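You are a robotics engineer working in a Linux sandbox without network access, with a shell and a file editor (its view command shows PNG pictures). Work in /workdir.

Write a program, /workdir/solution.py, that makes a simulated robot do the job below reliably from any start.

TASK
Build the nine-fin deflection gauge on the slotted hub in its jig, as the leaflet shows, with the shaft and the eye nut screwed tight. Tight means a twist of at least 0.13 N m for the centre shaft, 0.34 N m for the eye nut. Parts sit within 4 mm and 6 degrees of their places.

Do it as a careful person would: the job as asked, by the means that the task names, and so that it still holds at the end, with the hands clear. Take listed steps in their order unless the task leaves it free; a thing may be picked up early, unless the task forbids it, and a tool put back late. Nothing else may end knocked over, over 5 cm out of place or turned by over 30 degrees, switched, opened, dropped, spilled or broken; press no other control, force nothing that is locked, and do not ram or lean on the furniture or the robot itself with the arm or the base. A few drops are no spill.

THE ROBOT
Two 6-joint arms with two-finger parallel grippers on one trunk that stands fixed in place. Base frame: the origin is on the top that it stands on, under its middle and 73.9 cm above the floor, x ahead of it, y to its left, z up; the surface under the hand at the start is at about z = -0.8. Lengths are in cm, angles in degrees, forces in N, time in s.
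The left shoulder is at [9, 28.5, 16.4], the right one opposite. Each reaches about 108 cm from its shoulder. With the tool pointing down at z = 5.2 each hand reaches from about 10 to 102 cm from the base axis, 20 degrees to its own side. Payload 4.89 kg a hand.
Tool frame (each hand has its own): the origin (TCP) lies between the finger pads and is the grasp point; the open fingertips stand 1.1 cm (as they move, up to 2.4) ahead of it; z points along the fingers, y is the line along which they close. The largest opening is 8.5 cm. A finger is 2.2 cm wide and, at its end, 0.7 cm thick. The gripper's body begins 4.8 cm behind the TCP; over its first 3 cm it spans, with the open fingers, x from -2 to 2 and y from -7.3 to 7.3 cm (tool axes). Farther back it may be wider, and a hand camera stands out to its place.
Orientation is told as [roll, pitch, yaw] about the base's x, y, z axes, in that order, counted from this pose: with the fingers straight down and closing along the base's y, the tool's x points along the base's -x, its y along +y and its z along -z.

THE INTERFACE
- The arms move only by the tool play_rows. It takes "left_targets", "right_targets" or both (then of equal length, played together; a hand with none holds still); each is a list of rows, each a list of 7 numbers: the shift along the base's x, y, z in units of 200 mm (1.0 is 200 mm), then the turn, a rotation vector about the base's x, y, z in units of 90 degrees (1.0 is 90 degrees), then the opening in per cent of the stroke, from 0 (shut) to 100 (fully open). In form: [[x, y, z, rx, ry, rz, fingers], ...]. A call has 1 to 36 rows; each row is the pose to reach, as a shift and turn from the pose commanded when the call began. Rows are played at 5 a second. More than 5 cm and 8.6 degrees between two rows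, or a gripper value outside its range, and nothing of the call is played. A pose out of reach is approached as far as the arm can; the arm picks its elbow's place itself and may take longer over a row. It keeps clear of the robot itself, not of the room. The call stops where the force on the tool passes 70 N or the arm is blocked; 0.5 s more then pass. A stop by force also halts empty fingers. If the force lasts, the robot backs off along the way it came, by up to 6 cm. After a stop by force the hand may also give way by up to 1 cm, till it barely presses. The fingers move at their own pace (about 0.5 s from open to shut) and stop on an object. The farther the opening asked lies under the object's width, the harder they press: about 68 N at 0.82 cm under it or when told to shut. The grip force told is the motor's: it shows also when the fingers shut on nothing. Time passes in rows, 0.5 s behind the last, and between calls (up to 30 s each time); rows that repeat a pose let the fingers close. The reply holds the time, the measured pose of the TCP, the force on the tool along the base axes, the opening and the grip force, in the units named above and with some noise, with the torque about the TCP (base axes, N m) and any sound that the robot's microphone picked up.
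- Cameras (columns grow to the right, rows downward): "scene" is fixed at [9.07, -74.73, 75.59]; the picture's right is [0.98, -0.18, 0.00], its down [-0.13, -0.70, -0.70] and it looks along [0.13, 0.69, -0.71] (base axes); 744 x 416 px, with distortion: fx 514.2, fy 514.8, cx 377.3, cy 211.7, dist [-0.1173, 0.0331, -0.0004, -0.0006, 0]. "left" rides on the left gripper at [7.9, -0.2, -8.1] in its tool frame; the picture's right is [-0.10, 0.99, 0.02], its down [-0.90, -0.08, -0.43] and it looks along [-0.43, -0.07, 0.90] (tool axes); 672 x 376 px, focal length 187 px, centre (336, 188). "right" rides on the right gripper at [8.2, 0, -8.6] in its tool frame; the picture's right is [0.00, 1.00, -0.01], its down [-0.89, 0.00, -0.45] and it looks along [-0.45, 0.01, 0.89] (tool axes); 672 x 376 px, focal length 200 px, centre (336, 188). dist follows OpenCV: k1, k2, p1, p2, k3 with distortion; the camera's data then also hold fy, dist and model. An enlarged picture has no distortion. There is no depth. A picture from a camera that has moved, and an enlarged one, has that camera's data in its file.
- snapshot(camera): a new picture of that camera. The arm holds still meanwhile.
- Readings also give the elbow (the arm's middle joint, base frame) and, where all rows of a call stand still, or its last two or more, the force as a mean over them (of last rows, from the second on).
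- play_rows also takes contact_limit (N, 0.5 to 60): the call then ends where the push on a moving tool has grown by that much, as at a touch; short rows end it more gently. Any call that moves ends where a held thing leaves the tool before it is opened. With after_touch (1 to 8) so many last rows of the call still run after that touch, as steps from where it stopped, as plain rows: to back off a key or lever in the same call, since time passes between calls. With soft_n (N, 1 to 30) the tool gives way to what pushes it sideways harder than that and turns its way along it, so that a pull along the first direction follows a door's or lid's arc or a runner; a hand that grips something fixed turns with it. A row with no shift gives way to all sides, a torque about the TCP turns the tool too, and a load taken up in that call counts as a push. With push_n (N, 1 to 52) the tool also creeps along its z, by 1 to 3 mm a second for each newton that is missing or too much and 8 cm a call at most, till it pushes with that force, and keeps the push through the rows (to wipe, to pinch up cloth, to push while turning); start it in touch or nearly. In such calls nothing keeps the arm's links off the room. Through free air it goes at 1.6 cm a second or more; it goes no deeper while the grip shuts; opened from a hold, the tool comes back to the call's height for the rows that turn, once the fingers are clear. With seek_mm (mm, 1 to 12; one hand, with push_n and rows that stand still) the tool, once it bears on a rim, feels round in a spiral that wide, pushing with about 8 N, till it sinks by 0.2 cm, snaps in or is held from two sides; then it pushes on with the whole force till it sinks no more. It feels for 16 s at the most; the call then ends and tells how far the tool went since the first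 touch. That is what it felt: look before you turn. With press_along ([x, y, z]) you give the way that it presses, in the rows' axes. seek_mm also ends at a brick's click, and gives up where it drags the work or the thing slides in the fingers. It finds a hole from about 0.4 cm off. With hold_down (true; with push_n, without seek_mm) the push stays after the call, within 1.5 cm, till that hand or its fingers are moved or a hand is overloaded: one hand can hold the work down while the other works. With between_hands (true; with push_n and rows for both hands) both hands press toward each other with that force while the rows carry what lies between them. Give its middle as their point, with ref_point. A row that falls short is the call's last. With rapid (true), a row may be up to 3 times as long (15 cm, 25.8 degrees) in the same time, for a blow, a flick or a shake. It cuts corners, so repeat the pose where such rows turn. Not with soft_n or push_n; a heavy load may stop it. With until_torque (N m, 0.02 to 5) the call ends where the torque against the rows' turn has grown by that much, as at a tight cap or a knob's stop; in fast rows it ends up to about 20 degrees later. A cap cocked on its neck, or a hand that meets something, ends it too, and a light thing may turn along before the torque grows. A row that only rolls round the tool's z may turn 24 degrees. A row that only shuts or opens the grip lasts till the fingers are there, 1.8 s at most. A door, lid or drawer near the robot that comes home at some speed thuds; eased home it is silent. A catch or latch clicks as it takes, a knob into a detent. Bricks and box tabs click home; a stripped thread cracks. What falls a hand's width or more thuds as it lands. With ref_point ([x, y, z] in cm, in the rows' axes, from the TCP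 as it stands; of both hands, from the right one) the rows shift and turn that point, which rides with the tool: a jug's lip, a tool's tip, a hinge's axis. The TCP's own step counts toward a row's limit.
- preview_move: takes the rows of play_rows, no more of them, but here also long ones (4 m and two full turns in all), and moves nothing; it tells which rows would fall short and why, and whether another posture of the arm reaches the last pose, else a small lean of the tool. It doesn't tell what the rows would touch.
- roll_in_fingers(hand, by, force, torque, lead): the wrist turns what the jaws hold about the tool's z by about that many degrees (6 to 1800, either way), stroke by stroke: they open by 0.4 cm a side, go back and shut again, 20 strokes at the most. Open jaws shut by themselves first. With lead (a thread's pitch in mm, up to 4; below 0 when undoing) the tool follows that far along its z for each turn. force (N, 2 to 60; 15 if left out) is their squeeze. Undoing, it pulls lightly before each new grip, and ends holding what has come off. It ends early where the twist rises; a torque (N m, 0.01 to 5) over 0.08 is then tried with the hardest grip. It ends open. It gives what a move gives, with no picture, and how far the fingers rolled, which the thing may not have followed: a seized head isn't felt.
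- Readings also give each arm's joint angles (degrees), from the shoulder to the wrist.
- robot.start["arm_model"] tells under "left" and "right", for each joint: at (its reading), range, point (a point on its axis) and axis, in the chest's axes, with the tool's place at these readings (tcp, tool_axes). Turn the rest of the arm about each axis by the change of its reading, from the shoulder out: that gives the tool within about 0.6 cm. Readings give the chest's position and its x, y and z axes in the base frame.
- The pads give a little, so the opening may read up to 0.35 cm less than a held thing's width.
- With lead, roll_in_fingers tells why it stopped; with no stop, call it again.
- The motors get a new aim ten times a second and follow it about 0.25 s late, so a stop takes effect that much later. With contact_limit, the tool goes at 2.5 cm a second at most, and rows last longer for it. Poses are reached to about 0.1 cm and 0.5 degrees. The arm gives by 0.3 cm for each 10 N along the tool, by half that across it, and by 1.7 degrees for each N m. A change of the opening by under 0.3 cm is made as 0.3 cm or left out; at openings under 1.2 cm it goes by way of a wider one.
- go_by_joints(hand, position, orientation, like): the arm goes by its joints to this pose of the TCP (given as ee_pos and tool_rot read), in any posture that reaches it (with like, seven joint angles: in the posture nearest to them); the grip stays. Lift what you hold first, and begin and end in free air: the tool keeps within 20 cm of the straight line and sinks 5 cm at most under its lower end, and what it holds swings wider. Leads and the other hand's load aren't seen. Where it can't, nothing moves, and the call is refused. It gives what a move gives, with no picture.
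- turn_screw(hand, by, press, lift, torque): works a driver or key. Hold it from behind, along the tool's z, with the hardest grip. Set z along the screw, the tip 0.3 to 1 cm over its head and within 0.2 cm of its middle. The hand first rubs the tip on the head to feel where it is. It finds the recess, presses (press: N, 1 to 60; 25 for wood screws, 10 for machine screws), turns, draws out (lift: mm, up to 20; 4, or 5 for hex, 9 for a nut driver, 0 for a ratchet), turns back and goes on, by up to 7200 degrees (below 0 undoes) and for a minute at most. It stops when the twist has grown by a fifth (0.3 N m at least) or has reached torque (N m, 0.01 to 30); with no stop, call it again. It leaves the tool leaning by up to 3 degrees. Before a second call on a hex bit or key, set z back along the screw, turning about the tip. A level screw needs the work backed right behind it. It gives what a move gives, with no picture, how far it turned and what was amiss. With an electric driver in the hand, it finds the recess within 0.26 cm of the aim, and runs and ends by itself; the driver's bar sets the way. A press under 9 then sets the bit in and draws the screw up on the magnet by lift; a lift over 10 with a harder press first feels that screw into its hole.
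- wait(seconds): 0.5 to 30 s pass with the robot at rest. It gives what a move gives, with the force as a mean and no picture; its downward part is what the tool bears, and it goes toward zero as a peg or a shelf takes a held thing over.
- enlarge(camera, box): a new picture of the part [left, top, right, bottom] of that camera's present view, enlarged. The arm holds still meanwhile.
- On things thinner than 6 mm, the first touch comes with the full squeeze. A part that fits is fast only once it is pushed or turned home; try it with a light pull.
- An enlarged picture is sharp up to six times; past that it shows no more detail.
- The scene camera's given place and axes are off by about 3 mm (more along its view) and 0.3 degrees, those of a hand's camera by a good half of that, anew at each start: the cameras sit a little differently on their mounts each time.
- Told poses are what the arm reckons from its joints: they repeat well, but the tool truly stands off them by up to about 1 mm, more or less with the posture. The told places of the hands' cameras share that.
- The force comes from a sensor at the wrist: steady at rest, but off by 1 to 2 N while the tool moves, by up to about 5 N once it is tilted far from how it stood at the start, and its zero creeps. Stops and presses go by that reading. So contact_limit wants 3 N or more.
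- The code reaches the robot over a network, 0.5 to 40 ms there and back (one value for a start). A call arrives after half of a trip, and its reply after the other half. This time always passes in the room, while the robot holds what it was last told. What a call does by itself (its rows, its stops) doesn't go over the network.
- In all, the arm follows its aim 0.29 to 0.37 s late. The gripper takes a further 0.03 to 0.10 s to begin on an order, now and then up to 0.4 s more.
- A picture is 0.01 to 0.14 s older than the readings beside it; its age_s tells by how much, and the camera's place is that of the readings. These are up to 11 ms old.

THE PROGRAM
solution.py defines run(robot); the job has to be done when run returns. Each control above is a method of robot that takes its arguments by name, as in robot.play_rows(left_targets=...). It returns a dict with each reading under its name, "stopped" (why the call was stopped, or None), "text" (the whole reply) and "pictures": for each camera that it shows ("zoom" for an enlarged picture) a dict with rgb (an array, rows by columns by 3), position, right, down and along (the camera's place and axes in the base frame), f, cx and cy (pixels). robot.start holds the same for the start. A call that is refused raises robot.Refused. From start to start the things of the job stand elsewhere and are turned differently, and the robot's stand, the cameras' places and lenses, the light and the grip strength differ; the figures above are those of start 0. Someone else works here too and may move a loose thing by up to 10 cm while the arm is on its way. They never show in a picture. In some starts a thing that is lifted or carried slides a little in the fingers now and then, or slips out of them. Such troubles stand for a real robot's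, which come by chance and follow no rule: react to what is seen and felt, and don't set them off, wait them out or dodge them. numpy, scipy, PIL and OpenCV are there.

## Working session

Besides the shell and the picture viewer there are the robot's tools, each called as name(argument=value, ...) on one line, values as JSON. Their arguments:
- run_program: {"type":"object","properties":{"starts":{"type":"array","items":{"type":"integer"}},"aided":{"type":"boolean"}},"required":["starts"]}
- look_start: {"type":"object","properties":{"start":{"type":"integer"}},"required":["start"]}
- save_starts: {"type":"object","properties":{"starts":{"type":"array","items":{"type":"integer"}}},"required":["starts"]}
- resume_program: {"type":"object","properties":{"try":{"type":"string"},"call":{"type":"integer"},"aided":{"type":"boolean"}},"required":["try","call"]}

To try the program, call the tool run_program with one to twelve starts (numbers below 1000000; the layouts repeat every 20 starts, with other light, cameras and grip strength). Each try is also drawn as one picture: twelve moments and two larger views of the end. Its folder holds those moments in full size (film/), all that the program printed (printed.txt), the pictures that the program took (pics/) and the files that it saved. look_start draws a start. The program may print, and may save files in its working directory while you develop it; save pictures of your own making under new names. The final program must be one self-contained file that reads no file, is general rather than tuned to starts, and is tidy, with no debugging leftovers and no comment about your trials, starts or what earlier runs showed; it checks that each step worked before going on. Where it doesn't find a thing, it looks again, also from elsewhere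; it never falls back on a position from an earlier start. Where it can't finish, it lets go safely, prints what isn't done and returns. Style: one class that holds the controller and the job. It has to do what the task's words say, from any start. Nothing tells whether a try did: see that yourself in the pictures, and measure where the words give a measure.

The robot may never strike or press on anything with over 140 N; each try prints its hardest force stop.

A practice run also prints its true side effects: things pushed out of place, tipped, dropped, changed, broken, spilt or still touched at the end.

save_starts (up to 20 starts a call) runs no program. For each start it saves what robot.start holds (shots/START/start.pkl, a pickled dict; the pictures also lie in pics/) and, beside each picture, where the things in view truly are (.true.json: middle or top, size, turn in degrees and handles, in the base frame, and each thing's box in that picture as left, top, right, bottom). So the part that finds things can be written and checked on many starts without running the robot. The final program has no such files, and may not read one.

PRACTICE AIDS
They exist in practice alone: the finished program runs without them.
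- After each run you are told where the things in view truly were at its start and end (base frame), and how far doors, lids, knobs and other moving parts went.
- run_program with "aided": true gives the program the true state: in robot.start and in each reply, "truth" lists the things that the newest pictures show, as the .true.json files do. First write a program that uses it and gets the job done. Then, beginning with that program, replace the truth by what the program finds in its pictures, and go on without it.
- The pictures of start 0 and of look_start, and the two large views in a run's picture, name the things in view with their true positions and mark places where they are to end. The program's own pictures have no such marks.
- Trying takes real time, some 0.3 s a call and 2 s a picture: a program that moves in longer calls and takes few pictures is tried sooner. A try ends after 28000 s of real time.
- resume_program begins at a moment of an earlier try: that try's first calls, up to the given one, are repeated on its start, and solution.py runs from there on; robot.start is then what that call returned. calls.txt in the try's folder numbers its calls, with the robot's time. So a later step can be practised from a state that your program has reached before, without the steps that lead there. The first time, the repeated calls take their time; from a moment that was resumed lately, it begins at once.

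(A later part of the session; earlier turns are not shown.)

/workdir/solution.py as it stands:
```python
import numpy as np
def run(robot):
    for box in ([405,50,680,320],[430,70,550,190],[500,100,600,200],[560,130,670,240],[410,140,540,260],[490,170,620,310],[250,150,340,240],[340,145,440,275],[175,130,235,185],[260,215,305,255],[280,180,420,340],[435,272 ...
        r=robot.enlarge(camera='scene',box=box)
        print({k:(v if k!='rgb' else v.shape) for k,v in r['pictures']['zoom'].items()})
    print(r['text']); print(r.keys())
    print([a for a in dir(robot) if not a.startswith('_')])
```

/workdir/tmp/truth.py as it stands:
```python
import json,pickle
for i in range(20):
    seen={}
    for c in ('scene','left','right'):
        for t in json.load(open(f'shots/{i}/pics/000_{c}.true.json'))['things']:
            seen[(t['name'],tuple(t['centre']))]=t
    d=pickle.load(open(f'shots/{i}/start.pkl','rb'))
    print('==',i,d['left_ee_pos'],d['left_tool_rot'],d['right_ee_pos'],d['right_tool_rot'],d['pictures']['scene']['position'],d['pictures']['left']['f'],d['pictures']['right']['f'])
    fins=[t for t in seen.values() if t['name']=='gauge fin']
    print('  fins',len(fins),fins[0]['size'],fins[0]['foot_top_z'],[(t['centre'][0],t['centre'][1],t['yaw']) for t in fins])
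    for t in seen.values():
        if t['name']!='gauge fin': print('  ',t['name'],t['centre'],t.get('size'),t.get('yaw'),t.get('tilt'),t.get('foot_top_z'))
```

run_program(starts=[3])

```text
start 3: the program ran to its end; ended at 0 s after 13 calls; force stops 0; side effects: none; picture: runs/002_start3/film.png
truly, at the start (base frame, cm): gauge fin middle [55.8, 32.0, 7.7], turned 137.0 degrees; gauge fin middle [52.8, 28.9, 7.7], turned 137.0 degrees; gauge fin middle [49.9, 25.7, 7.7], turned 137.0 degrees; gauge fin middle [47.0, 22.6, 7.7], turned 137.0 degrees; gauge fin middle [44.1, 19.4, 7.7], turned 137.0 degrees; gauge fin middle [49.3, -16.2, 7.7], turned -176.0 degrees; gauge fin middle [49.6, -20.4, 7.7], turned -176.0 degrees; gauge fin middle [50.0, -24.7, 7.7], turned -176.0 degrees; gauge fin middle [50.3, -29.0, 7.7], turned -176.0 degrees; nose cap middle [30.7, 23.0, 1.8], turned 46.0 degrees; brass washer middle [52.0, -40.6, 0.0], turned -122.0 degrees; red collar middle [22.3, -37.2, 0.2], turned 75.0 degrees; centre shaft middle [35.0, -20.3, 9.4], turned -26.0 degrees; eye nut middle [33.1, -11.4, 0.8], turned 177.0 degrees; oil can middle [67.6, 51.8, 9.8], turned -104.0 degrees; slotted hub middle [40.7, -2.9, 4.6], turned -86.0 degrees
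truly, at the end (base frame, cm): gauge fin middle [55.8, 32.0, 7.7], turned 137.0 degrees; gauge fin middle [52.8, 28.9, 7.7], turned 137.0 degrees; gauge fin middle [49.9, 25.7, 7.7], turned 137.0 degrees; gauge fin middle [47.0, 22.6, 7.7], turned 137.0 degrees; gauge fin middle [44.1, 19.4, 7.7], turned 137.0 degrees; gauge fin middle [49.3, -16.2, 7.7], turned -176.0 degrees; gauge fin middle [49.6, -20.4, 7.7], turned -176.0 degrees; gauge fin middle [50.0, -24.7, 7.7], turned -176.0 degrees; gauge fin middle [50.3, -29.0, 7.7], turned -176.0 degrees; nose cap middle [30.7, 23.0, 1.8], turned 46.0 degrees; brass washer middle [52.0, -40.6, 0.0], turned -122.0 degrees; red collar middle [22.3, -37.2, 0.2], turned 75.0 degrees; centre shaft middle [35.0, -20.3, 9.4], turned -26.0 degrees; eye nut middle [33.1, -11.4, 0.8], turned 177.0 degrees; oil can middle [67.6, 51.8, 9.8], turned -104.0 degrees; slotted hub middle [40.7, -2.9, 4.6], turned -86.0 degrees
'rgb': (417, 744, 3)}
{'position': array([  2.03, -83.41,  74.92]), 'right': array([ 0.8144, -0.5803,  0.    ]), 'down': array([-0.3838, -0.5386, -0.75  ]), 'along': array([ 0.4352,  0.6108, -0.6614]), 'f': 1838.1, 'cx': 12.3, 'cy': 256.1, 'age_s': 0.053, 'rgb': (417, 744, 3)}
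{'position': array([  2.03, -83.41,  74.92]), 'right': array([ 0.8144, -0.5803,  0.    ]), 'down': array([-0.3838, -0.5386, -0.75  ]), 'along': array([ 0.4352,  0.6108, -0.6614]), 'f': 1547.9, 'cx': -170.3, 'cy': 129.9, 'age_s': 0.063, 'rgb': (417, 744, 3)}
{'position': array([  2.03, -83.41,  74.92]), 'right': array([ 0.8144, -0.5803,  0.    ]), 'down': array([-0.3838, -0.5386, -0.75  ]), 'along': array([ 0.4352,  0.6108, -0.6614]), 'f': 2470.7, 'cx': 721.1, 'cy': 294.9, 'age_s': 0.073, 'rgb': (417, 744, 3)}
{'position': array([  2.03, -83.41,  74.92]), 'right': array([ 0.8144, -0.5803,  0.    ]), 'down': array([-0.3838, -0.5386, -0.75  ]), 'along': array([ 0.4352,  0.6108, -0.6614]), 'f': 1719.1, 'cx': 310.4, 'cy': 220.1, 'age_s': 0.083, 'rgb': (417, 744, 3)}
{'position': array([  2.03, -83.41,  74.92]), 'right': array([ 0.8144, -0.5803,  0.    ]), 'down': array([-0.3838, -0.5386, -0.75  ]), 'along': array([ 0.4352,  0.6108, -0.6614]), 'f': 3956.3, 'cx': 1606.7, 'cy': 628.9, 'age_s': 0.093, 'rgb': (417, 744, 3)}
{'position': array([  2.03, -83.41,  74.92]), 'right': array([ 0.8144, -0.5803,  0.    ]), 'down': array([-0.3838, -0.5386, -0.75  ]), 'along': array([ 0.4352,  0.6108, -0.6614]), 'f': 5573.2, 'cx': 1286.6, 'cy': -14.4, 'age_s': 0.103, 'rgb': (417, 744, 3)}
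{'position': array([  2.03, -83.41,  74.92]), 'right': array([ 0.8144, -0.5803,  0.    ]), 'down': array([-0.3838, -0.5386, -0.75  ]), 'along': array([ 0.4352,  0.6108, -0.6614]), 'f': 1389.3, 'cx': 426.1, 'cy': 87.0, 'age_s': 0.066, 'rgb': (417, 744, 3)}
{'position': array([  2.03, -83.41,  74.92]), 'right': array([ 0.8144, -0.5803,  0.    ]), 'down': array([-0.3838, -0.5386, -0.75  ]), 'along': array([ 0.4352,  0.6108, -0.6614]), 'f': 6669.5, 'cx': -674.9, 'cy': -725.7, 'age_s': 0.076, 'rgb': (417, 744, 3)}
{'position': array([  2.03, -83.41,  74.92]), 'right': array([ 0.8144, -0.5803,  0.    ]), 'down': array([-0.3838, -0.5386, -0.75  ]), 'along': array([ 0.4352,  0.6108, -0.6614]), 'f': 5388.6, 'cx': 1036.4, 'cy': -1224.1, 'age_s': 0.086, 'rgb': (417, 744, 3)}
9.97 times; it has an f, cx and cy of its own
dict_keys(['stopped', 'text', '9.97 times; it has an f, cx and cy of its own', 'pictures'])
['Refused', 'start']
```

```bash
cd /workdir && ls runs/002_start3 runs/002_start3/pics; cat runs/002_start3/calls.txt | head -5; cat > tmp/mont.py <<'E'
import sys,cv2,numpy as np
# usage: mont.py out cols scale files...
out=sys.argv[1]; cols=int(sys.argv[2]); sc=float(sys.argv[3]); fs=sys.argv[4:]
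ims=[cv2.imread(f) for f in fs]
if sc!=1: ims=[cv2.resize(i,None,fx=sc,fy=sc,interpolation=cv2.INTER_AREA if sc<1 else cv2.INTER_CUBIC) for i in ims]
H=max(i.shape[0] for i in ims); W=max(i.shape[1] for i in ims)
rows=(len(ims)+cols-1)//cols
M=np.zeros((rows*H,cols*W,3),np.uint8)
for k,i in enumerate(ims):
    r,c=divmod(k,cols); M[r*H:r*H+i.shape[0],c*W:c*W+i.shape[1]]=i
    cv2.putText(M,fs[k].split('/')[-1][:22],(c*W+4,r*H+14),0,0.45,(0,255,255),1)
cv2.imwrite(out,M)
E
python3 tmp/mont.py tmp/m.png 2 1 $(ls runs/002_start3/pics/*zoom*.png | head -6); python3 tmp/mont.py tmp/m2.png 2 1 $(ls runs/002_start3/pics/*zoom*.png | tail -7)
```

```text
runs/002_start3:
calls.txt
film
film.png
pics
printed.txt
solution.py

runs/002_start3/pics:
000_left.json
000_left.png
000_right.json
000_right.png
000_scene.json
000_scene.png
001_zoom.json
001_zoom.png
002_zoom.json
002_zoom.png
003_zoom.json
003_zoom.png
004_zoom.json
004_zoom.png
005_zoom.json
005_zoom.png
006_zoom.json
006_zoom.png
007_zoom.json
007_zoom.png
008_zoom.json
008_zoom.png
009_zoom.json
009_zoom.png
010_zoom.json
010_zoom.png
011_zoom.json
011_zoom.png
012_zoom.json
012_zoom.png
013_zoom.json
013_zoom.png
1 0.0 s enlarge
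2 0.1 s enlarge
3 0.1 s enlarge
4 0.1 s enlarge
5 0.1 s enlarge
```

View /workdir/tmp/m.png

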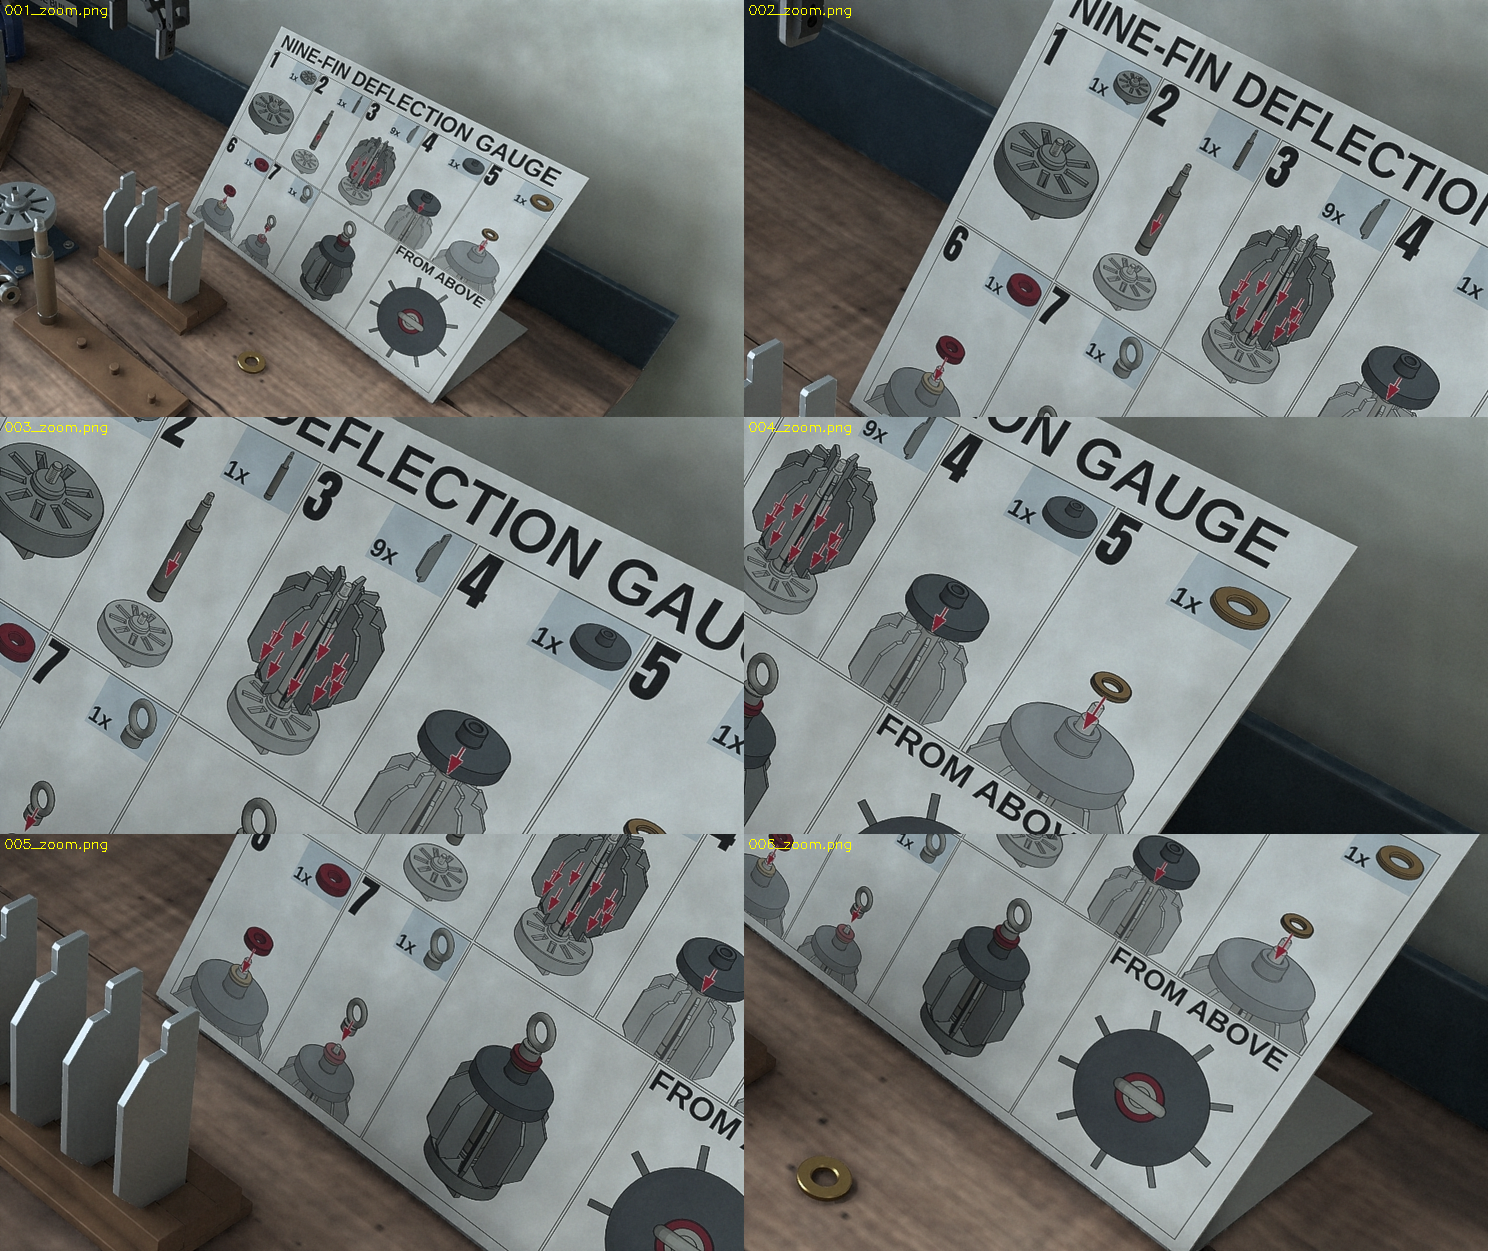

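View /workdir/tmp/m2.png

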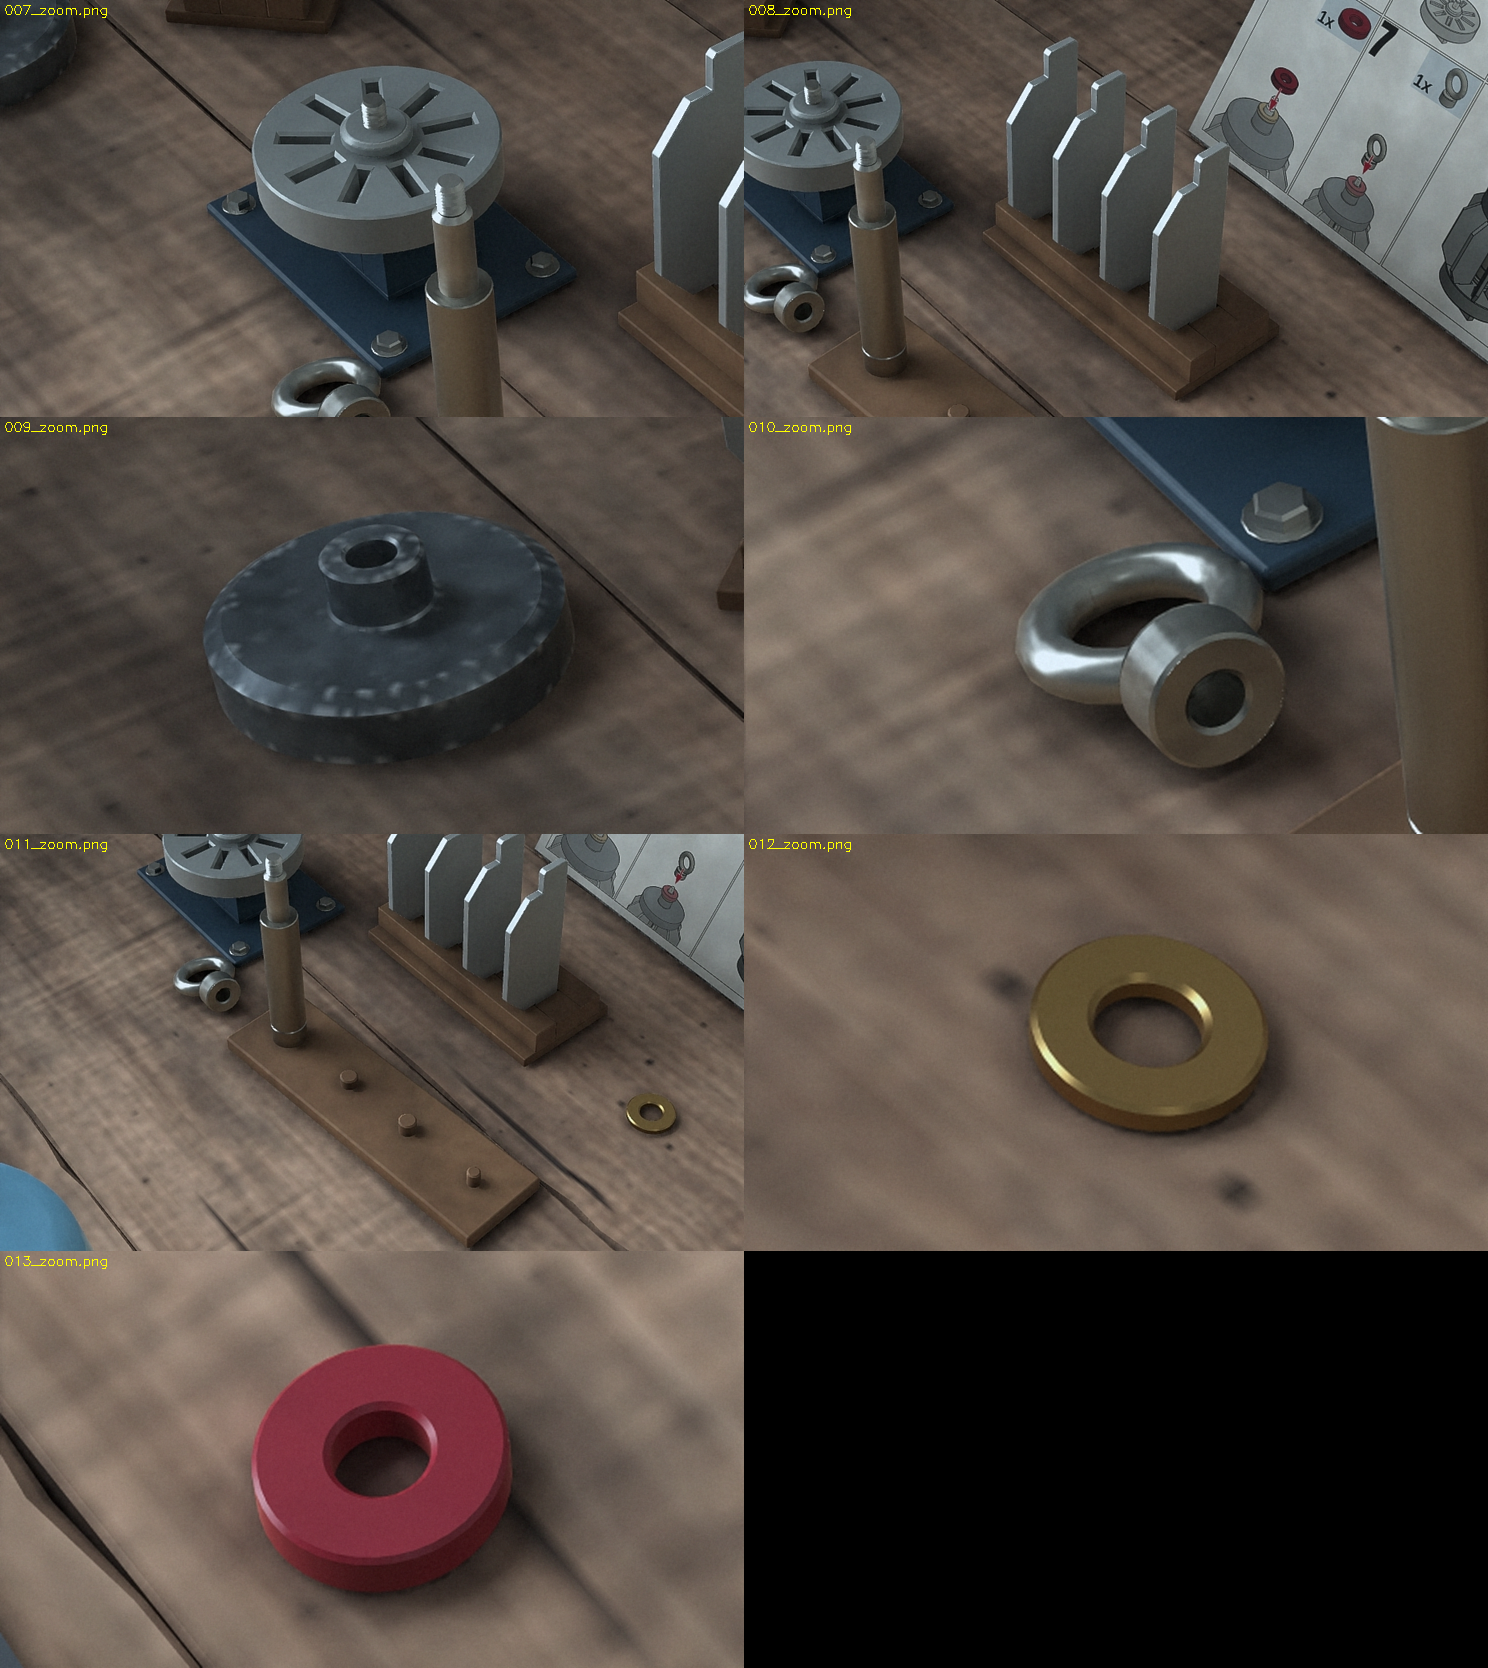

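```bash
cd /workdir && mkdir -p dev && python3 -c "import torch" 2>&1 | tail -1; pip list 2>/dev/null | head -30; which gcc g++; cat > dev/lib0.py <<'E'
import time, pickle
import numpy as np, cv2
from scipy.spatial.transform import Rotation as Rot
R0=np.diag([-1.,1.,-1.])
def rpy(r,p,y): return Rot.from_euler('xyz',[r,p,y],degrees=True).as_matrix()@R0
def tool(yaw,pitch=0.): return rpy(0,pitch,yaw)
def wrap(a): return (a+180)%360-180
class B:
    def __init__(s,robot):
        s.r=robot; s.st=dict(robot.start); s.grip={h:min(100,s.st[h+'_grip_width']/8.5*100) for h in('left','right')}; s.n=0
        for h in s.grip:
            if s.st[h+'_grasp_force']>5: s.grip[h]=0
    def up(s,r,tag=None,h=None):
        s.st.update({k:v for k,v in r.items() if k!='pictures'})
        if tag:
            extra=[l for l in r['text'].split('\n') if not l.startswith(('left_','right_','chest','t:'))]
            print(tag,'t',r.get('t'),'stop:',r['stopped'],*( [r.get(h+k) for k in('_ee_pos','_tool_rot','_contact_force','_torque','_grip_width','_grasp_force')] if h else []),extra)
        return r
    def pos(s,h): return np.array(s.st[h+'_ee_pos'],float)
    def rot(s,h): return rpy(*s.st[h+'_tool_rot'])
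    def move(s,h,p=None,R=None,grip=None,step=4.,turn=8.,tag=None,hold=0,dyaw=None,**kw):
        d=np.zeros(3) if p is None else np.array(p,float)-s.pos(h)
        w=np.zeros(3) if R is None else Rot.from_matrix(R@s.rot(h).T).as_rotvec(degrees=True)
        if dyaw is not None: w=np.array([0,0,dyaw*1.])
        if grip is not None: s.grip[h]=grip/8.5*100
        n=max(1,int(np.ceil(max(np.linalg.norm(d)/step,np.linalg.norm(w)/turn))))
        k=0
        while k<n:
            m=min(36-hold,n-k)
            rows=[[*(d*(i+1)/n/20),*(w*(i+1)/n/90),s.grip[h]] for i in range(m)]
            k+=m
            if k==n: rows+=[rows[-1]]*hold
            r=s.up(s.r.play_rows(**{h+'_targets':[[float(x) for x in q] for q in rows]},**kw),tag,h)
            if r['stopped']:
                if not tag: print('STOP',h,r['stopped'],s.pos(h))
                break
        return r
    def rel(s,h,d,**kw): return s.move(h,s.pos(h)+d,**kw)
    def snap(s,c,name=None):
        r=s.r.snapshot(camera=c); s.truth=r.get('truth'); p=r['pictures'][c]; return p
    def zoom(s,c,pic,P,z):
        u=proj(pic,P); H,W=pic['rgb'].shape[:2]; w,hh=W/z/2,H/z/2
        x=np.clip(u[0],w,W-w); y=np.clip(u[1],hh,H-hh)
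        r=s.r.enlarge(camera=c,box=[float(x-w),float(y-hh),float(x+w),float(y+hh)]); s.truth=r.get('truth'); return r['pictures']['zoom']
def proj(c,P):
    d=np.array(P,float)-c['position']; z=d@c['along']; x=d@c['right']/z; y=d@c['down']/z
    if 'dist' in c:
        r2=x*x+y*y; k=1+c['dist'][0]*r2+c['dist'][1]*r2*r2; x=x*k; y=y*k
    return np.stack([c['f']*x+c['cx'],c.get('fy',c['f'])*y+c['cy']],-1)
E
cat > dev/e1.py <<'E'
def run(robot):
    b=B(robot); sc=robot.start['pictures']['scene']
    hub=np.array([40.7,-2.9,6.])
    t=time.time()
    r=b.move('right',[40,-3,30],tool(0),tag='m'); print(time.time()-t, r.keys(), type(r['pictures']), list(r['pictures'].keys())); print(r['text'])
    for yaw in (0,90,170,90,0,-90):
        b.move('right',[40.7,-2.9,22],tool(yaw),tag='m')
        p=b.snap('right'); z=b.zoom('right',p,hub,3.5); print({k:v for k,v in z.items() if k!='rgb'},z['rgb'].shape)
        b.zoom('scene',sc,b.pos('right')+[0,0,9],2.5)
    print(b.truth)
    print(robot.preview_move(right_targets=[[0,0,0,0,0,-1,100],[-1,-2,-1,0,0,0,100]])['text'])
E
cat dev/lib0.py dev/e1.py > solution.py
```

```text
ModuleNotFoundError: No module named 'torch'which: no gcc in (/usr/local/sbin:/usr/local/bin:/usr/sbin:/usr/bin:/sbin:/bin)
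which: no g++ in (/usr/local/sbin:/usr/local/bin:/usr/sbin:/usr/bin:/sbin:/bin)
```

run_program(starts=[3], aided=true)

```text
start 3: the program ran to its end; ended at 18 s after 26 calls; force stops 0; side effects: none; picture: runs/003_start3/film.png
truly, at the start (base frame, cm): gauge fin middle [55.8, 32.0, 7.7], turned 137.0 degrees; gauge fin middle [52.8, 28.9, 7.7], turned 137.0 degrees; gauge fin middle [49.9, 25.7, 7.7], turned 137.0 degrees; gauge fin middle [47.0, 22.6, 7.7], turned 137.0 degrees; gauge fin middle [44.1, 19.4, 7.7], turned 137.0 degrees; gauge fin middle [49.3, -16.2, 7.7], turned -176.0 degrees; gauge fin middle [49.6, -20.4, 7.7], turned -176.0 degrees; gauge fin middle [50.0, -24.7, 7.7], turned -176.0 degrees; gauge fin middle [50.3, -29.0, 7.7], turned -176.0 degrees; nose cap middle [30.7, 23.0, 1.8], turned 46.0 degrees; brass washer middle [52.0, -40.6, 0.0], turned -122.0 degrees; red collar middle [22.3, -37.2, 0.2], turned 75.0 degrees; centre shaft middle [35.0, -20.3, 9.4], turned -26.0 degrees; eye nut middle [33.1, -11.4, 0.8], turned 177.0 degrees; oil can middle [67.6, 51.8, 9.8], turned -104.0 degrees; slotted hub middle [40.7, -2.9, 4.6], turned -86.0 degrees
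truly, at the end (base frame, cm): gauge fin middle [55.8, 32.0, 7.7], turned 137.0 degrees; gauge fin middle [52.8, 28.9, 7.7], turned 137.0 degrees; gauge fin middle [49.9, 25.7, 7.7], turned 137.0 degrees; gauge fin middle [47.0, 22.6, 7.7], turned 137.0 degrees; gauge fin middle [44.1, 19.4, 7.7], turned 137.0 degrees; gauge fin middle [49.3, -16.2, 7.7], turned -176.0 degrees; gauge fin middle [49.6, -20.4, 7.7], turned -176.0 degrees; gauge fin middle [50.0, -24.7, 7.7], turned -176.0 degrees; gauge fin middle [50.3, -29.0, 7.7], turned -176.0 degrees; nose cap middle [30.7, 23.0, 1.8], turned 46.0 degrees; brass washer middle [52.0, -40.6, 0.0], turned -122.0 degrees; red collar middle [22.3, -37.2, 0.2], turned 75.0 degrees; centre shaft middle [35.0, -20.3, 9.4], turned -26.0 degrees; eye nut middle [33.1, -11.4, 0.8], turned 177.0 degrees; slotted hub middle [40.7, -2.9, 4.6], turned -86.0 degrees; oil can middle [67.6, 51.8, 9.8], turned -104.0 degrees
': array([ 0.998 , -0.0362, -0.0527]), 'down': array([-0.0093, -0.8977,  0.4405]), 'along': array([-0.0633, -0.4391, -0.8962]), 'f': 603.3, 'cx': 293.6, 'cy': 265.3, 'age_s': 0.022} (376, 672, 3)
[{'name': 'gauge fin', 'centre': [55.8, 32.0, 7.7], 'size': [5.2, 0.5, 14.3], 'yaw': 137.0, 'tilt': 0, 'foot_top_z': [0.6, 14.9]}, {'name': 'gauge fin', 'centre': [52.8, 28.9, 7.7], 'size': [5.2, 0.5, 14.3], 'yaw': 137.0, 'tilt': 0, 'foot_top_z': [0.6, 14.9]}, {'name': 'gauge fin', 'centre': [49.9, 25.7, 7.7], 'size': [5.2, 0.5, 14.3], 'yaw': 137.0, 'tilt': 0, 'foot_top_z': [0.6, 14.9]}, {'name': 'gauge fin', 'centre': [47.0, 22.6, 7.7], 'size': [5.2, 0.5, 14.3], 'yaw': 137.0, 'tilt': 0, 'foot_top_z': [0.6, 14.9]}, {'name': 'gauge fin', 'centre': [44.1, 19.4, 7.7], 'size': [5.2, 0.5, 14.3], 'yaw': 137.0, 'tilt': 0, 'foot_top_z':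 [0.6, 14.9]}, {'name': 'gauge fin', 'centre': [49.3, -16.2, 7.7], 'size': [5.2, 0.5, 14.3], 'yaw': -176.0, 'tilt': 0, 'foot_top_z': [0.6, 14.9]}, {'name': 'gauge fin', 'centre': [49.6, -20.4, 7.7], 'size': [5.2, 0.5, 14.3], 'yaw': -176.0, 'tilt': 0, 'foot_top_z': [0.6, 14.9]}, {'name': 'gauge fin', 'centre': [50.0, -24.7, 7.7], 'size': [5.2, 0.5, 14.3], 'yaw': -176.0, 'tilt': 0, 'foot_top_z': [0.6, 14.9]}, {'name': 'gauge fin', 'centre': [50.3, -29.0, 7.7], 'size': [5.2, 0.5, 14.3], 'yaw': -176.0, 'tilt': 0, 'foot_top_z': [0.6, 14.9]}, {'name': 'nose cap', 'centre': [30.7, 23.0, 1.8], 'size': [11.2, 11.2, 4.1], 'yaw': 46.0, 'tilt': 0, 'foot_top_z': [-0.2, 3.9]}, {'name': 'brass washer', 'centre': [52.0, -40.6, 0.0], 'size': [3.4, 3.4, 0.5], 'yaw': -122.0, 'tilt': 0, 'foot_top_z': [-0.2, 0.3]}, {'name': 'red collar', 'centre': [22.3, -37.2, 0.2], 'size': [4.1, 4.1, 0.9], 'yaw': 75.0, 'tilt': 0, 'foot_top_z': [-0.2, 0.7]}, {'name': 'centre shaft', 'centre': [35.0, -20.3, 9.4], 'size': [2.6, 2.6, 16.8], 'yaw': -26.0, 'tilt': 0, 'foot_top_z': [1.0, 17.8]}, {'name': 'eye nut', 'centre': [33.1, -11.4, 0.8], 'size': [5.1, 2.8, 6.0], 'yaw': 177.0, 'tilt': 102, 'foot_top_z': [-1.2, 2.8]}, {'name': 'slotted hub', 'centre': [40.7, -2.9, 4.6], 'size': [11.2, 11.1, 7.5], 'yaw': -86.0, 'tilt': 0, 'foot_top_z': [0.8, 8.3]}, {'name': 'oil can', 'centre': [67.6, 51.8, 9.8], 'size': [19.9, 8.4, 20.0], 'yaw': -104.0, 'tilt': 0, 'foot_top_z': [-0.2, 19.7], 'handles': [[65.2, 42.3, 6.2]]}]
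right hand would fall short: row 1, 2 (row 1: joint 6 at its end (1 is at the shoulder); short by 0.1 cm and 38.0 degrees; no clear posture reaches the last pose from here)
```

save_starts(starts=[20,23,43,1003])

```text
shots/20: start.pkl, pics/000_scene.true.json, pics/000_right.true.json, pics/000_left.true.json
shots/23: start.pkl, pics/000_scene.true.json, pics/000_right.true.json, pics/000_left.true.json
shots/43: start.pkl, pics/000_scene.true.json, pics/000_right.true.json, pics/000_left.true.json
shots/1003: start.pkl, pics/000_scene.true.json, pics/000_right.true.json, pics/000_left.true.json
```

```bash
cd /workdir; head -c 2500 runs/003_start3/printed.txt; ls runs/003_start3/pics | grep png | tr '\n' ' '; sed -i 's/for i in range(20):/import sys\nfor i in map(int,sys.argv[1:]):/' tmp/truth.py; python3 tmp/truth.py 20 23 43 1003 | grep -v -e washer -e collar -e oil; python3 tmp/mont.py tmp/m.png 2 1 $(ls runs/003_start3/pics/*zoom*.png | head -6)
```

```text
m t 1.7 stop: None [39.95, -3.01, 30.01] [-0.1, -0.1, 0.0] [-0.2, -0.4, 0.0] [0.07, -0.02, 0.01] 8.53 0.0 ["right joints allow a turn about the tool's z of: [140.0, -210.0]"]
0.8288290500640869 dict_keys(['stopped', 'text', 't', 'left_ee_pos', 'left_tool_rot', 'left_contact_force', 'left_torque', 'left_grip_width', 'left_grasp_force', 'left_joint angles', 'left_elbow', 'right_ee_pos', 'right_tool_rot', 'right_contact_force', 'right_torque', 'right_grip_width', 'right_grasp_force', 'right_joint angles', 'right_elbow', "right joints allow a turn about the tool's z of", 'chest position', 'chest axes', 'truth', 'pictures']) <class 'dict'> []
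t: 1.7
left_ee_pos: [65.15, 45.74, 28.11]
left_tool_rot: [0.0, 0.0, 0.0]
left_contact_force: [0.0, 0.4, -0.4]
left_torque: [-0.06, 0.0, -0.01]
left_grip_width: 8.53
left_grasp_force: 0.0
left_joint angles: [-16.7, 12.2, 0.0, 86.1, 98.3, 90.0, -16.7]
left_elbow: [14.8, 43.91, 57.9]
right_ee_pos: [39.95, -3.01, 30.01]
right_tool_rot: [-0.1, -0.1, 0.0]
right_contact_force: [-0.2, -0.4, 0.0]
right_torque: [0.07, -0.02, 0.01]
right_grip_width: 8.53
right_grasp_force: 0.0
right_joint angles: [34.0, 1.4, 0.0, 95.5, 96.9, 90.1, 34.1]
right_elbow: [6.51, -40.8, 58.91]
right joints allow a turn about the tool's z of: [140.0, -210.0]
chest position: [-0.01, 0.0, 16.4]
chest axes: [[1.0, 0.0, 0.0], [0.0, 1.0, 0.0], [0.0, 0.0, 1.0]]
m t 3.0 stop: None [40.73, -2.88, 21.96] [0.0, 0.0, 0.0] [0.1, -0.2, 0.1] [0.04, 0.02, 0.01] 8.53 0.0 ["right joints allow a turn about the tool's z of: [140.0, -200.0]"]
{'position': array([32.3 , -3.12, 30.71]), 'right': array([ 0.0394,  0.9979, -0.0518]), 'down': array([ 0.897 , -0.0125,  0.4419]), 'along': array([ 0.4403, -0.0639, -0.8956]), 'f': 603.3, 'cx': 293.3, 'cy': 267.1, 'age_s': 0.031} (376, 672, 3)
m t 6.0 stop: None [40.74, -2.92, 22.03] [0.2, -0.1, 89.9] [-0.4, -0.5, 0.3] [0.06, -0.05, 0.01] 8.53 0.3 ["right joints allow a turn about the tool's z of: [230.0, -110.0]"]
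{'position': array([ 40.95, -11.35,  30.8 ]), 'right': array([-0.9979,  0.0406, -0.0518]), 'down': array([0.0135, 0.8961, 0.4438]), 'along': array([ 0.0645,  0.4421, -0.8947]), 'f': 603.3, 'cx': 292.2, 'cy': 268.1, 'age_s': 0.049} (376, 672, 3)
m t 8.9 stop: None [40.68, -2.85, 22.03] [-0.3, 0.1, 170.2] [0.1, -0.3, 0.1] [0.03, 0.03, 0.02] 8.53 0.0 ["right joints allow a turn about the tool's z of: [310.0, -30.0]"]
{'position': array([48.98, -4.12, 30.8 ]), 'right': array([-0.2083, -0.9762, -0.0601]), 'down': array([-0.8837,  0.000_left.png 000_right.png 000_scene.png 003_right.png 004_zoom.png 005_zoom.png 008_right.png 009_zoom.png 010_zoom.png 012_right.png 013_zoom.png 014_zoom.png 017_right.png 018_zoom.png 019_zoom.png 021_right.png 022_zoom.png 023_zoom.png 026_right.png 027_zoom.png 028_zoom.png == 20 [40.59, 38.75, 35.66] [0.0, 0.0, 0.0] [47.4, -3.03, 30.05] [0.0, 0.0, 0.0] [  1.51 -72.58  77.14] 173.3 165.7
  fins 9 [4.6, 0.5, 13.8] [0.0, 13.9] [(28.7, -17.6, 21.0), (27.4, -14.0, 21.0), (26.0, -10.4, 21.0), (24.7, -6.8, 21.0), (23.3, -3.3, 21.0), (28.7, 4.7, -153.0), (30.4, 1.2, -153.0), (32.2, -2.2, -153.0), (33.9, -5.6, -153.0)]
   nose cap [8.5, 13.3, 1.2] [10.0, 10.0, 4.0] 93.0 0 [-0.8, 3.2]
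   centre shaft [25.2, 33.0, 8.5] [2.3, 2.3, 16.3] 136.0 0 [0.4, 16.7]
   eye nut [12.5, -0.6, 0.2] [4.5, 2.5, 5.8] 14.0 101 [-1.6, 1.9]
   alcohol spray trigger [55.9, 31.4, 17.1] None None None None
   leaflet [54.7, -13.3, 11.6] [40.3, 19.8, 24.7] -70.0 0 [-0.8, 23.9]
== 23 [54.05, 30.36, 38.24] [0.0, 0.0, 0.0] [54.16, -14.73, 33.35] [0.1, 0.0, 0.0] [ 12.13 -92.06  67.92] 191.1 163.0
  fins 9 [5.2, 0.5, 14.3] [0.6, 14.9] [(55.8, 32.0, 137.0), (52.8, 28.9, 137.0), (49.9, 25.7, 137.0), (47.0, 22.6, 137.0), (44.1, 19.4, 137.0), (49.3, -16.2, -176.0), (49.6, -20.4, -176.0), (50.0, -24.7, -176.0), (50.3, -29.0, -176.0)]
   nose cap [30.7, 23.0, 1.8] [11.2, 11.2, 4.1] 46.0 0 [-0.2, 3.9]
   centre shaft [35.0, -20.3, 9.4] [2.6, 2.6, 16.8] -26.0 0 [1.0, 17.8]
   eye nut [33.1, -11.6, 0.8] [5.1, 2.8, 6.0] 177.0 102 [-1.2, 2.8]
   fin holder [51.3, -22.5, 1.1] [18.3, 8.6, 2.7] -86.0 0 [-0.2, 2.4]
   slotted hub [40.7, -2.9, 4.6] [11.2, 11.1, 7.5] -86.0 0 [0.8, 8.3]
== 43 [47.87, 29.27, 38.1] [0.0, 0.0, -0.1] [45.96, -11.91, 37.78] [0.0, -0.1, 0.0] [-1.62 37.39 96.84] 191.5 181.8
  fins 9 [5.2, 0.5, 14.3] [0.6, 14.9] [(55.8, 32.0, 137.0), (52.8, 28.9, 137.0), (49.9, 25.7, 137.0), (47.0, 22.6, 137.0), (44.1, 19.4, 137.0), (49.3, -16.2, -176.0), (49.6, -20.4, -176.0), (50.0, -24.7, -176.0), (50.3, -29.0, -176.0)]
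   nose cap [30.7, 23.0, 1.8] [11.2, 11.2, 4.1] 46.0 0 [-0.2, 3.9]
   centre shaft [35.0, -20.3, 9.4] [2.6, 2.6, 16.8] -26.0 0 [1.0, 17.8]
   eye nut [33.1, -11.6, 0.8] [5.1, 2.8, 6.0] 177.0 102 [-1.2, 2.8]
   slotted hub [40.7, -2.9, 4.6] [11.2, 11.1, 7.5] -86.0 0 [0.8, 8.3]
   fin holder [51.0, 24.7, 1.1] [22.6, 8.6, 2.7] -133.0 0 [-0.2, 2.4]
== 1003 [61.6, 37.17, 34.78] [0.0, 0.0, 0.0] [55.2, -10.08, 29.8] [0.0, 0.0, 0.0] [ -42.07 -100.84  145.89] 184.9 160.9
  fins 9 [5.2, 0.5, 14.3] [0.6, 14.9] [(55.8, 32.0, 137.0), (52.8, 28.9, 137.0), (49.9, 25.7, 137.0), (47.0, 22.6, 137.0), (44.1, 19.4, 137.0), (49.3, -16.2, -176.0), (49.6, -20.4, -176.0), (50.0, -24.7, -176.0), (50.3, -29.0, -176.0)]
   nose cap [30.7, 23.0, 1.8] [11.2, 11.2, 4.1] 46.0 0 [-0.2, 3.9]
   centre shaft [35.0, -20.3, 9.4] [2.6, 2.6, 16.8] -26.0 0 [1.0, 17.8]
   eye nut [33.1, -11.4, 0.8] [5.1, 2.8, 6.0] 177.0 102 [-1.2, 2.8]
   slotted hub [40.7, -2.9, 4.6] [11.2, 11.1, 7.5] -86.0 0 [0.8, 8.3]
   fin holder [51.3, -22.5, 1.1] [18.3, 8.6, 2.7] -86.0 0 [-0.2, 2.4]
```

View /workdir/tmp/m.png

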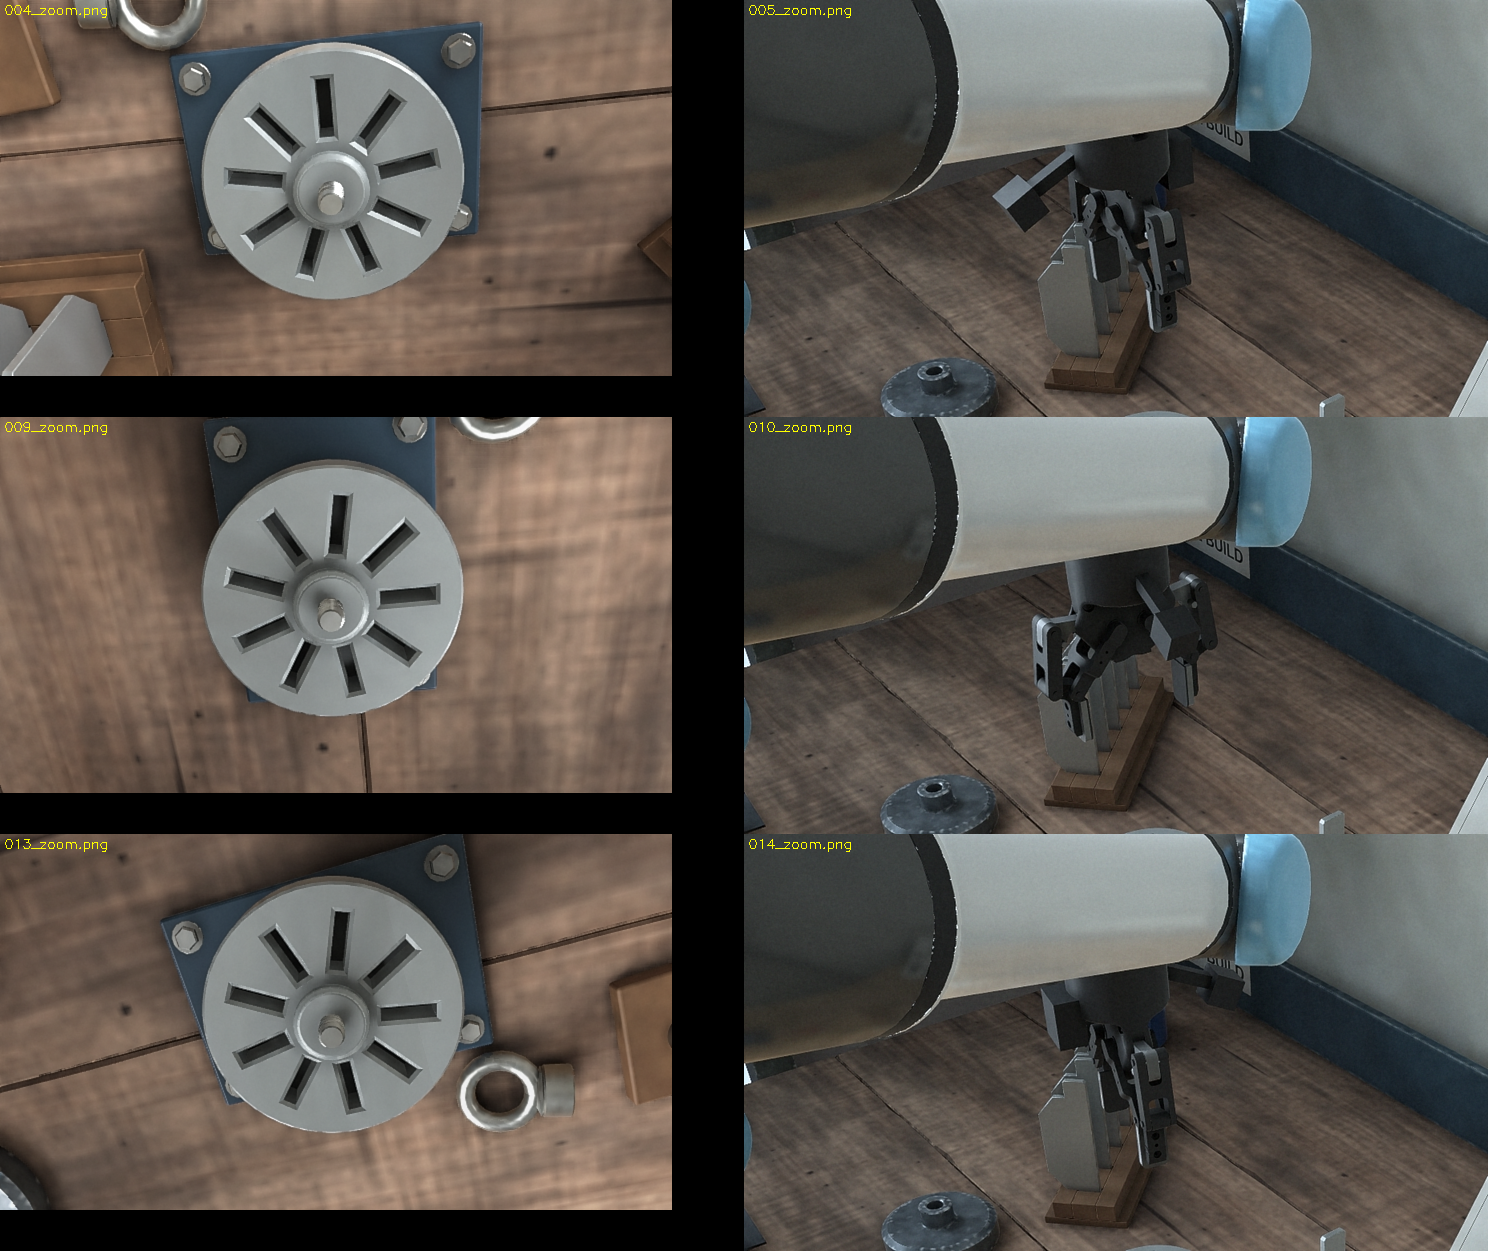

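```bash
cd /workdir && sed -i "s/not l.startswith(('left_','right_','chest','t:'))/not l.startswith(('left_','right_','chest','t:','left joints','right joints'))/" dev/lib0.py && cat > dev/e2.py <<'E'
def run(robot):
    b=B(robot); sc=robot.start['pictures']['scene']; h='right'
    hub=np.array([40.7,-2.9,6.])
    # left as side observer
    b.move('left',[55,25,30],tool(-90)); b.move('left',[30,22,26],tool(-70,-60),tag='obs'); b.move('left',[33,18,14],tool(-70,-60),tag='obs')
    L=b.snap('left'); b.zoom('left',L,[40.7,-2.9,5],5); b.zoom('left',L,[35,-20.3,10],4);  b.zoom('left',L,[35,-20.3,15],8)
    b.move(h,[35,-20.3,30],tool(0),grip=5); b.move(h,[35,-20.3,21],tool(0))
    b.move(h,[35,-20.3,13.8],tool(0),contact_limit=5,tag='down')
    p=b.snap(h)
    b.move(h,grip=1.8,tag='close')
    b.rel(h,[0,0,3],step=1,tag='lift')
    b.rel(h,[0,0,7],tag='lift',hold=3)
    p=b.snap(h); b.zoom(h,p,b.pos(h)+[0,0,-6],2.5)
    b.move(h,[40.7,-2.9,23],tool(0)); b.move(h,[40.7,-2.9,21.6],tool(0),tag='over')
    b.zoom('left',L,[40.7,-2.9,8],8); p=b.snap(h); b.zoom(h,p,[40.7,-2.9,8],6)
    b.rel(h,[0,0,-2.5],contact_limit=5,step=.15,tag='touch')
    b.zoom('left',L,[40.7,-2.9,8],8)
    b.move(h,push_n=10,hold=5,tag='push')
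    for i in range(3):
        r=b.up(robot.roll_in_fingers(hand=h,by=1800,force=20,torque=0.25,lead=1.5),'roll',h)
        b.zoom('left',L,[40.7,-2.9,8],8)
        if 'tight' in r['text'] or 'twist' in r['text']: break
    b.move(h,grip=5); b.rel(h,[0,0,9])
    # fin
    a=np.radians(-176); u=np.array([np.cos(a),np.sin(a),0]); c=np.array([50.3,-29,14.9])-u*0.6
    b.move(h,c+[0,0,14],tool(4),grip=1.8); b.move(h,c+[0,0,4],tool(4)); p=b.snap(h); b.zoom(h,p,c,2)
    b.move(h,c+[0,0,-1.8],tool(4),contact_limit=5,tag='down')
    b.move(h,grip=0,tag='close')
    b.rel(h,[0,0,3],step=1,tag='lift');b.rel(h,[0,0,12],tag='lift',hold=3)
    p=b.snap(h); b.zoom(h,p,b.pos(h)+[-2,0,-4],2)
    b.move(h,[38,-32,25],tool(-35))
    b.zoom('scene',sc,b.pos(h)+[0,0,-6],5); print(b.pos(h),b.st['right_tool_rot'],[t for t in b.truth if t['name'] in('gauge fin','centre shaft','slotted hub')][-3:])
    b.move(h,[35,-10,27],tool(10))
    b.zoom('left',L,b.pos(h)+[0,0,-6],4);print(b.pos(h),b.st['right_tool_rot'])
E
cat dev/lib0.py dev/e2.py > solution.py
```

```text
(no output)
```

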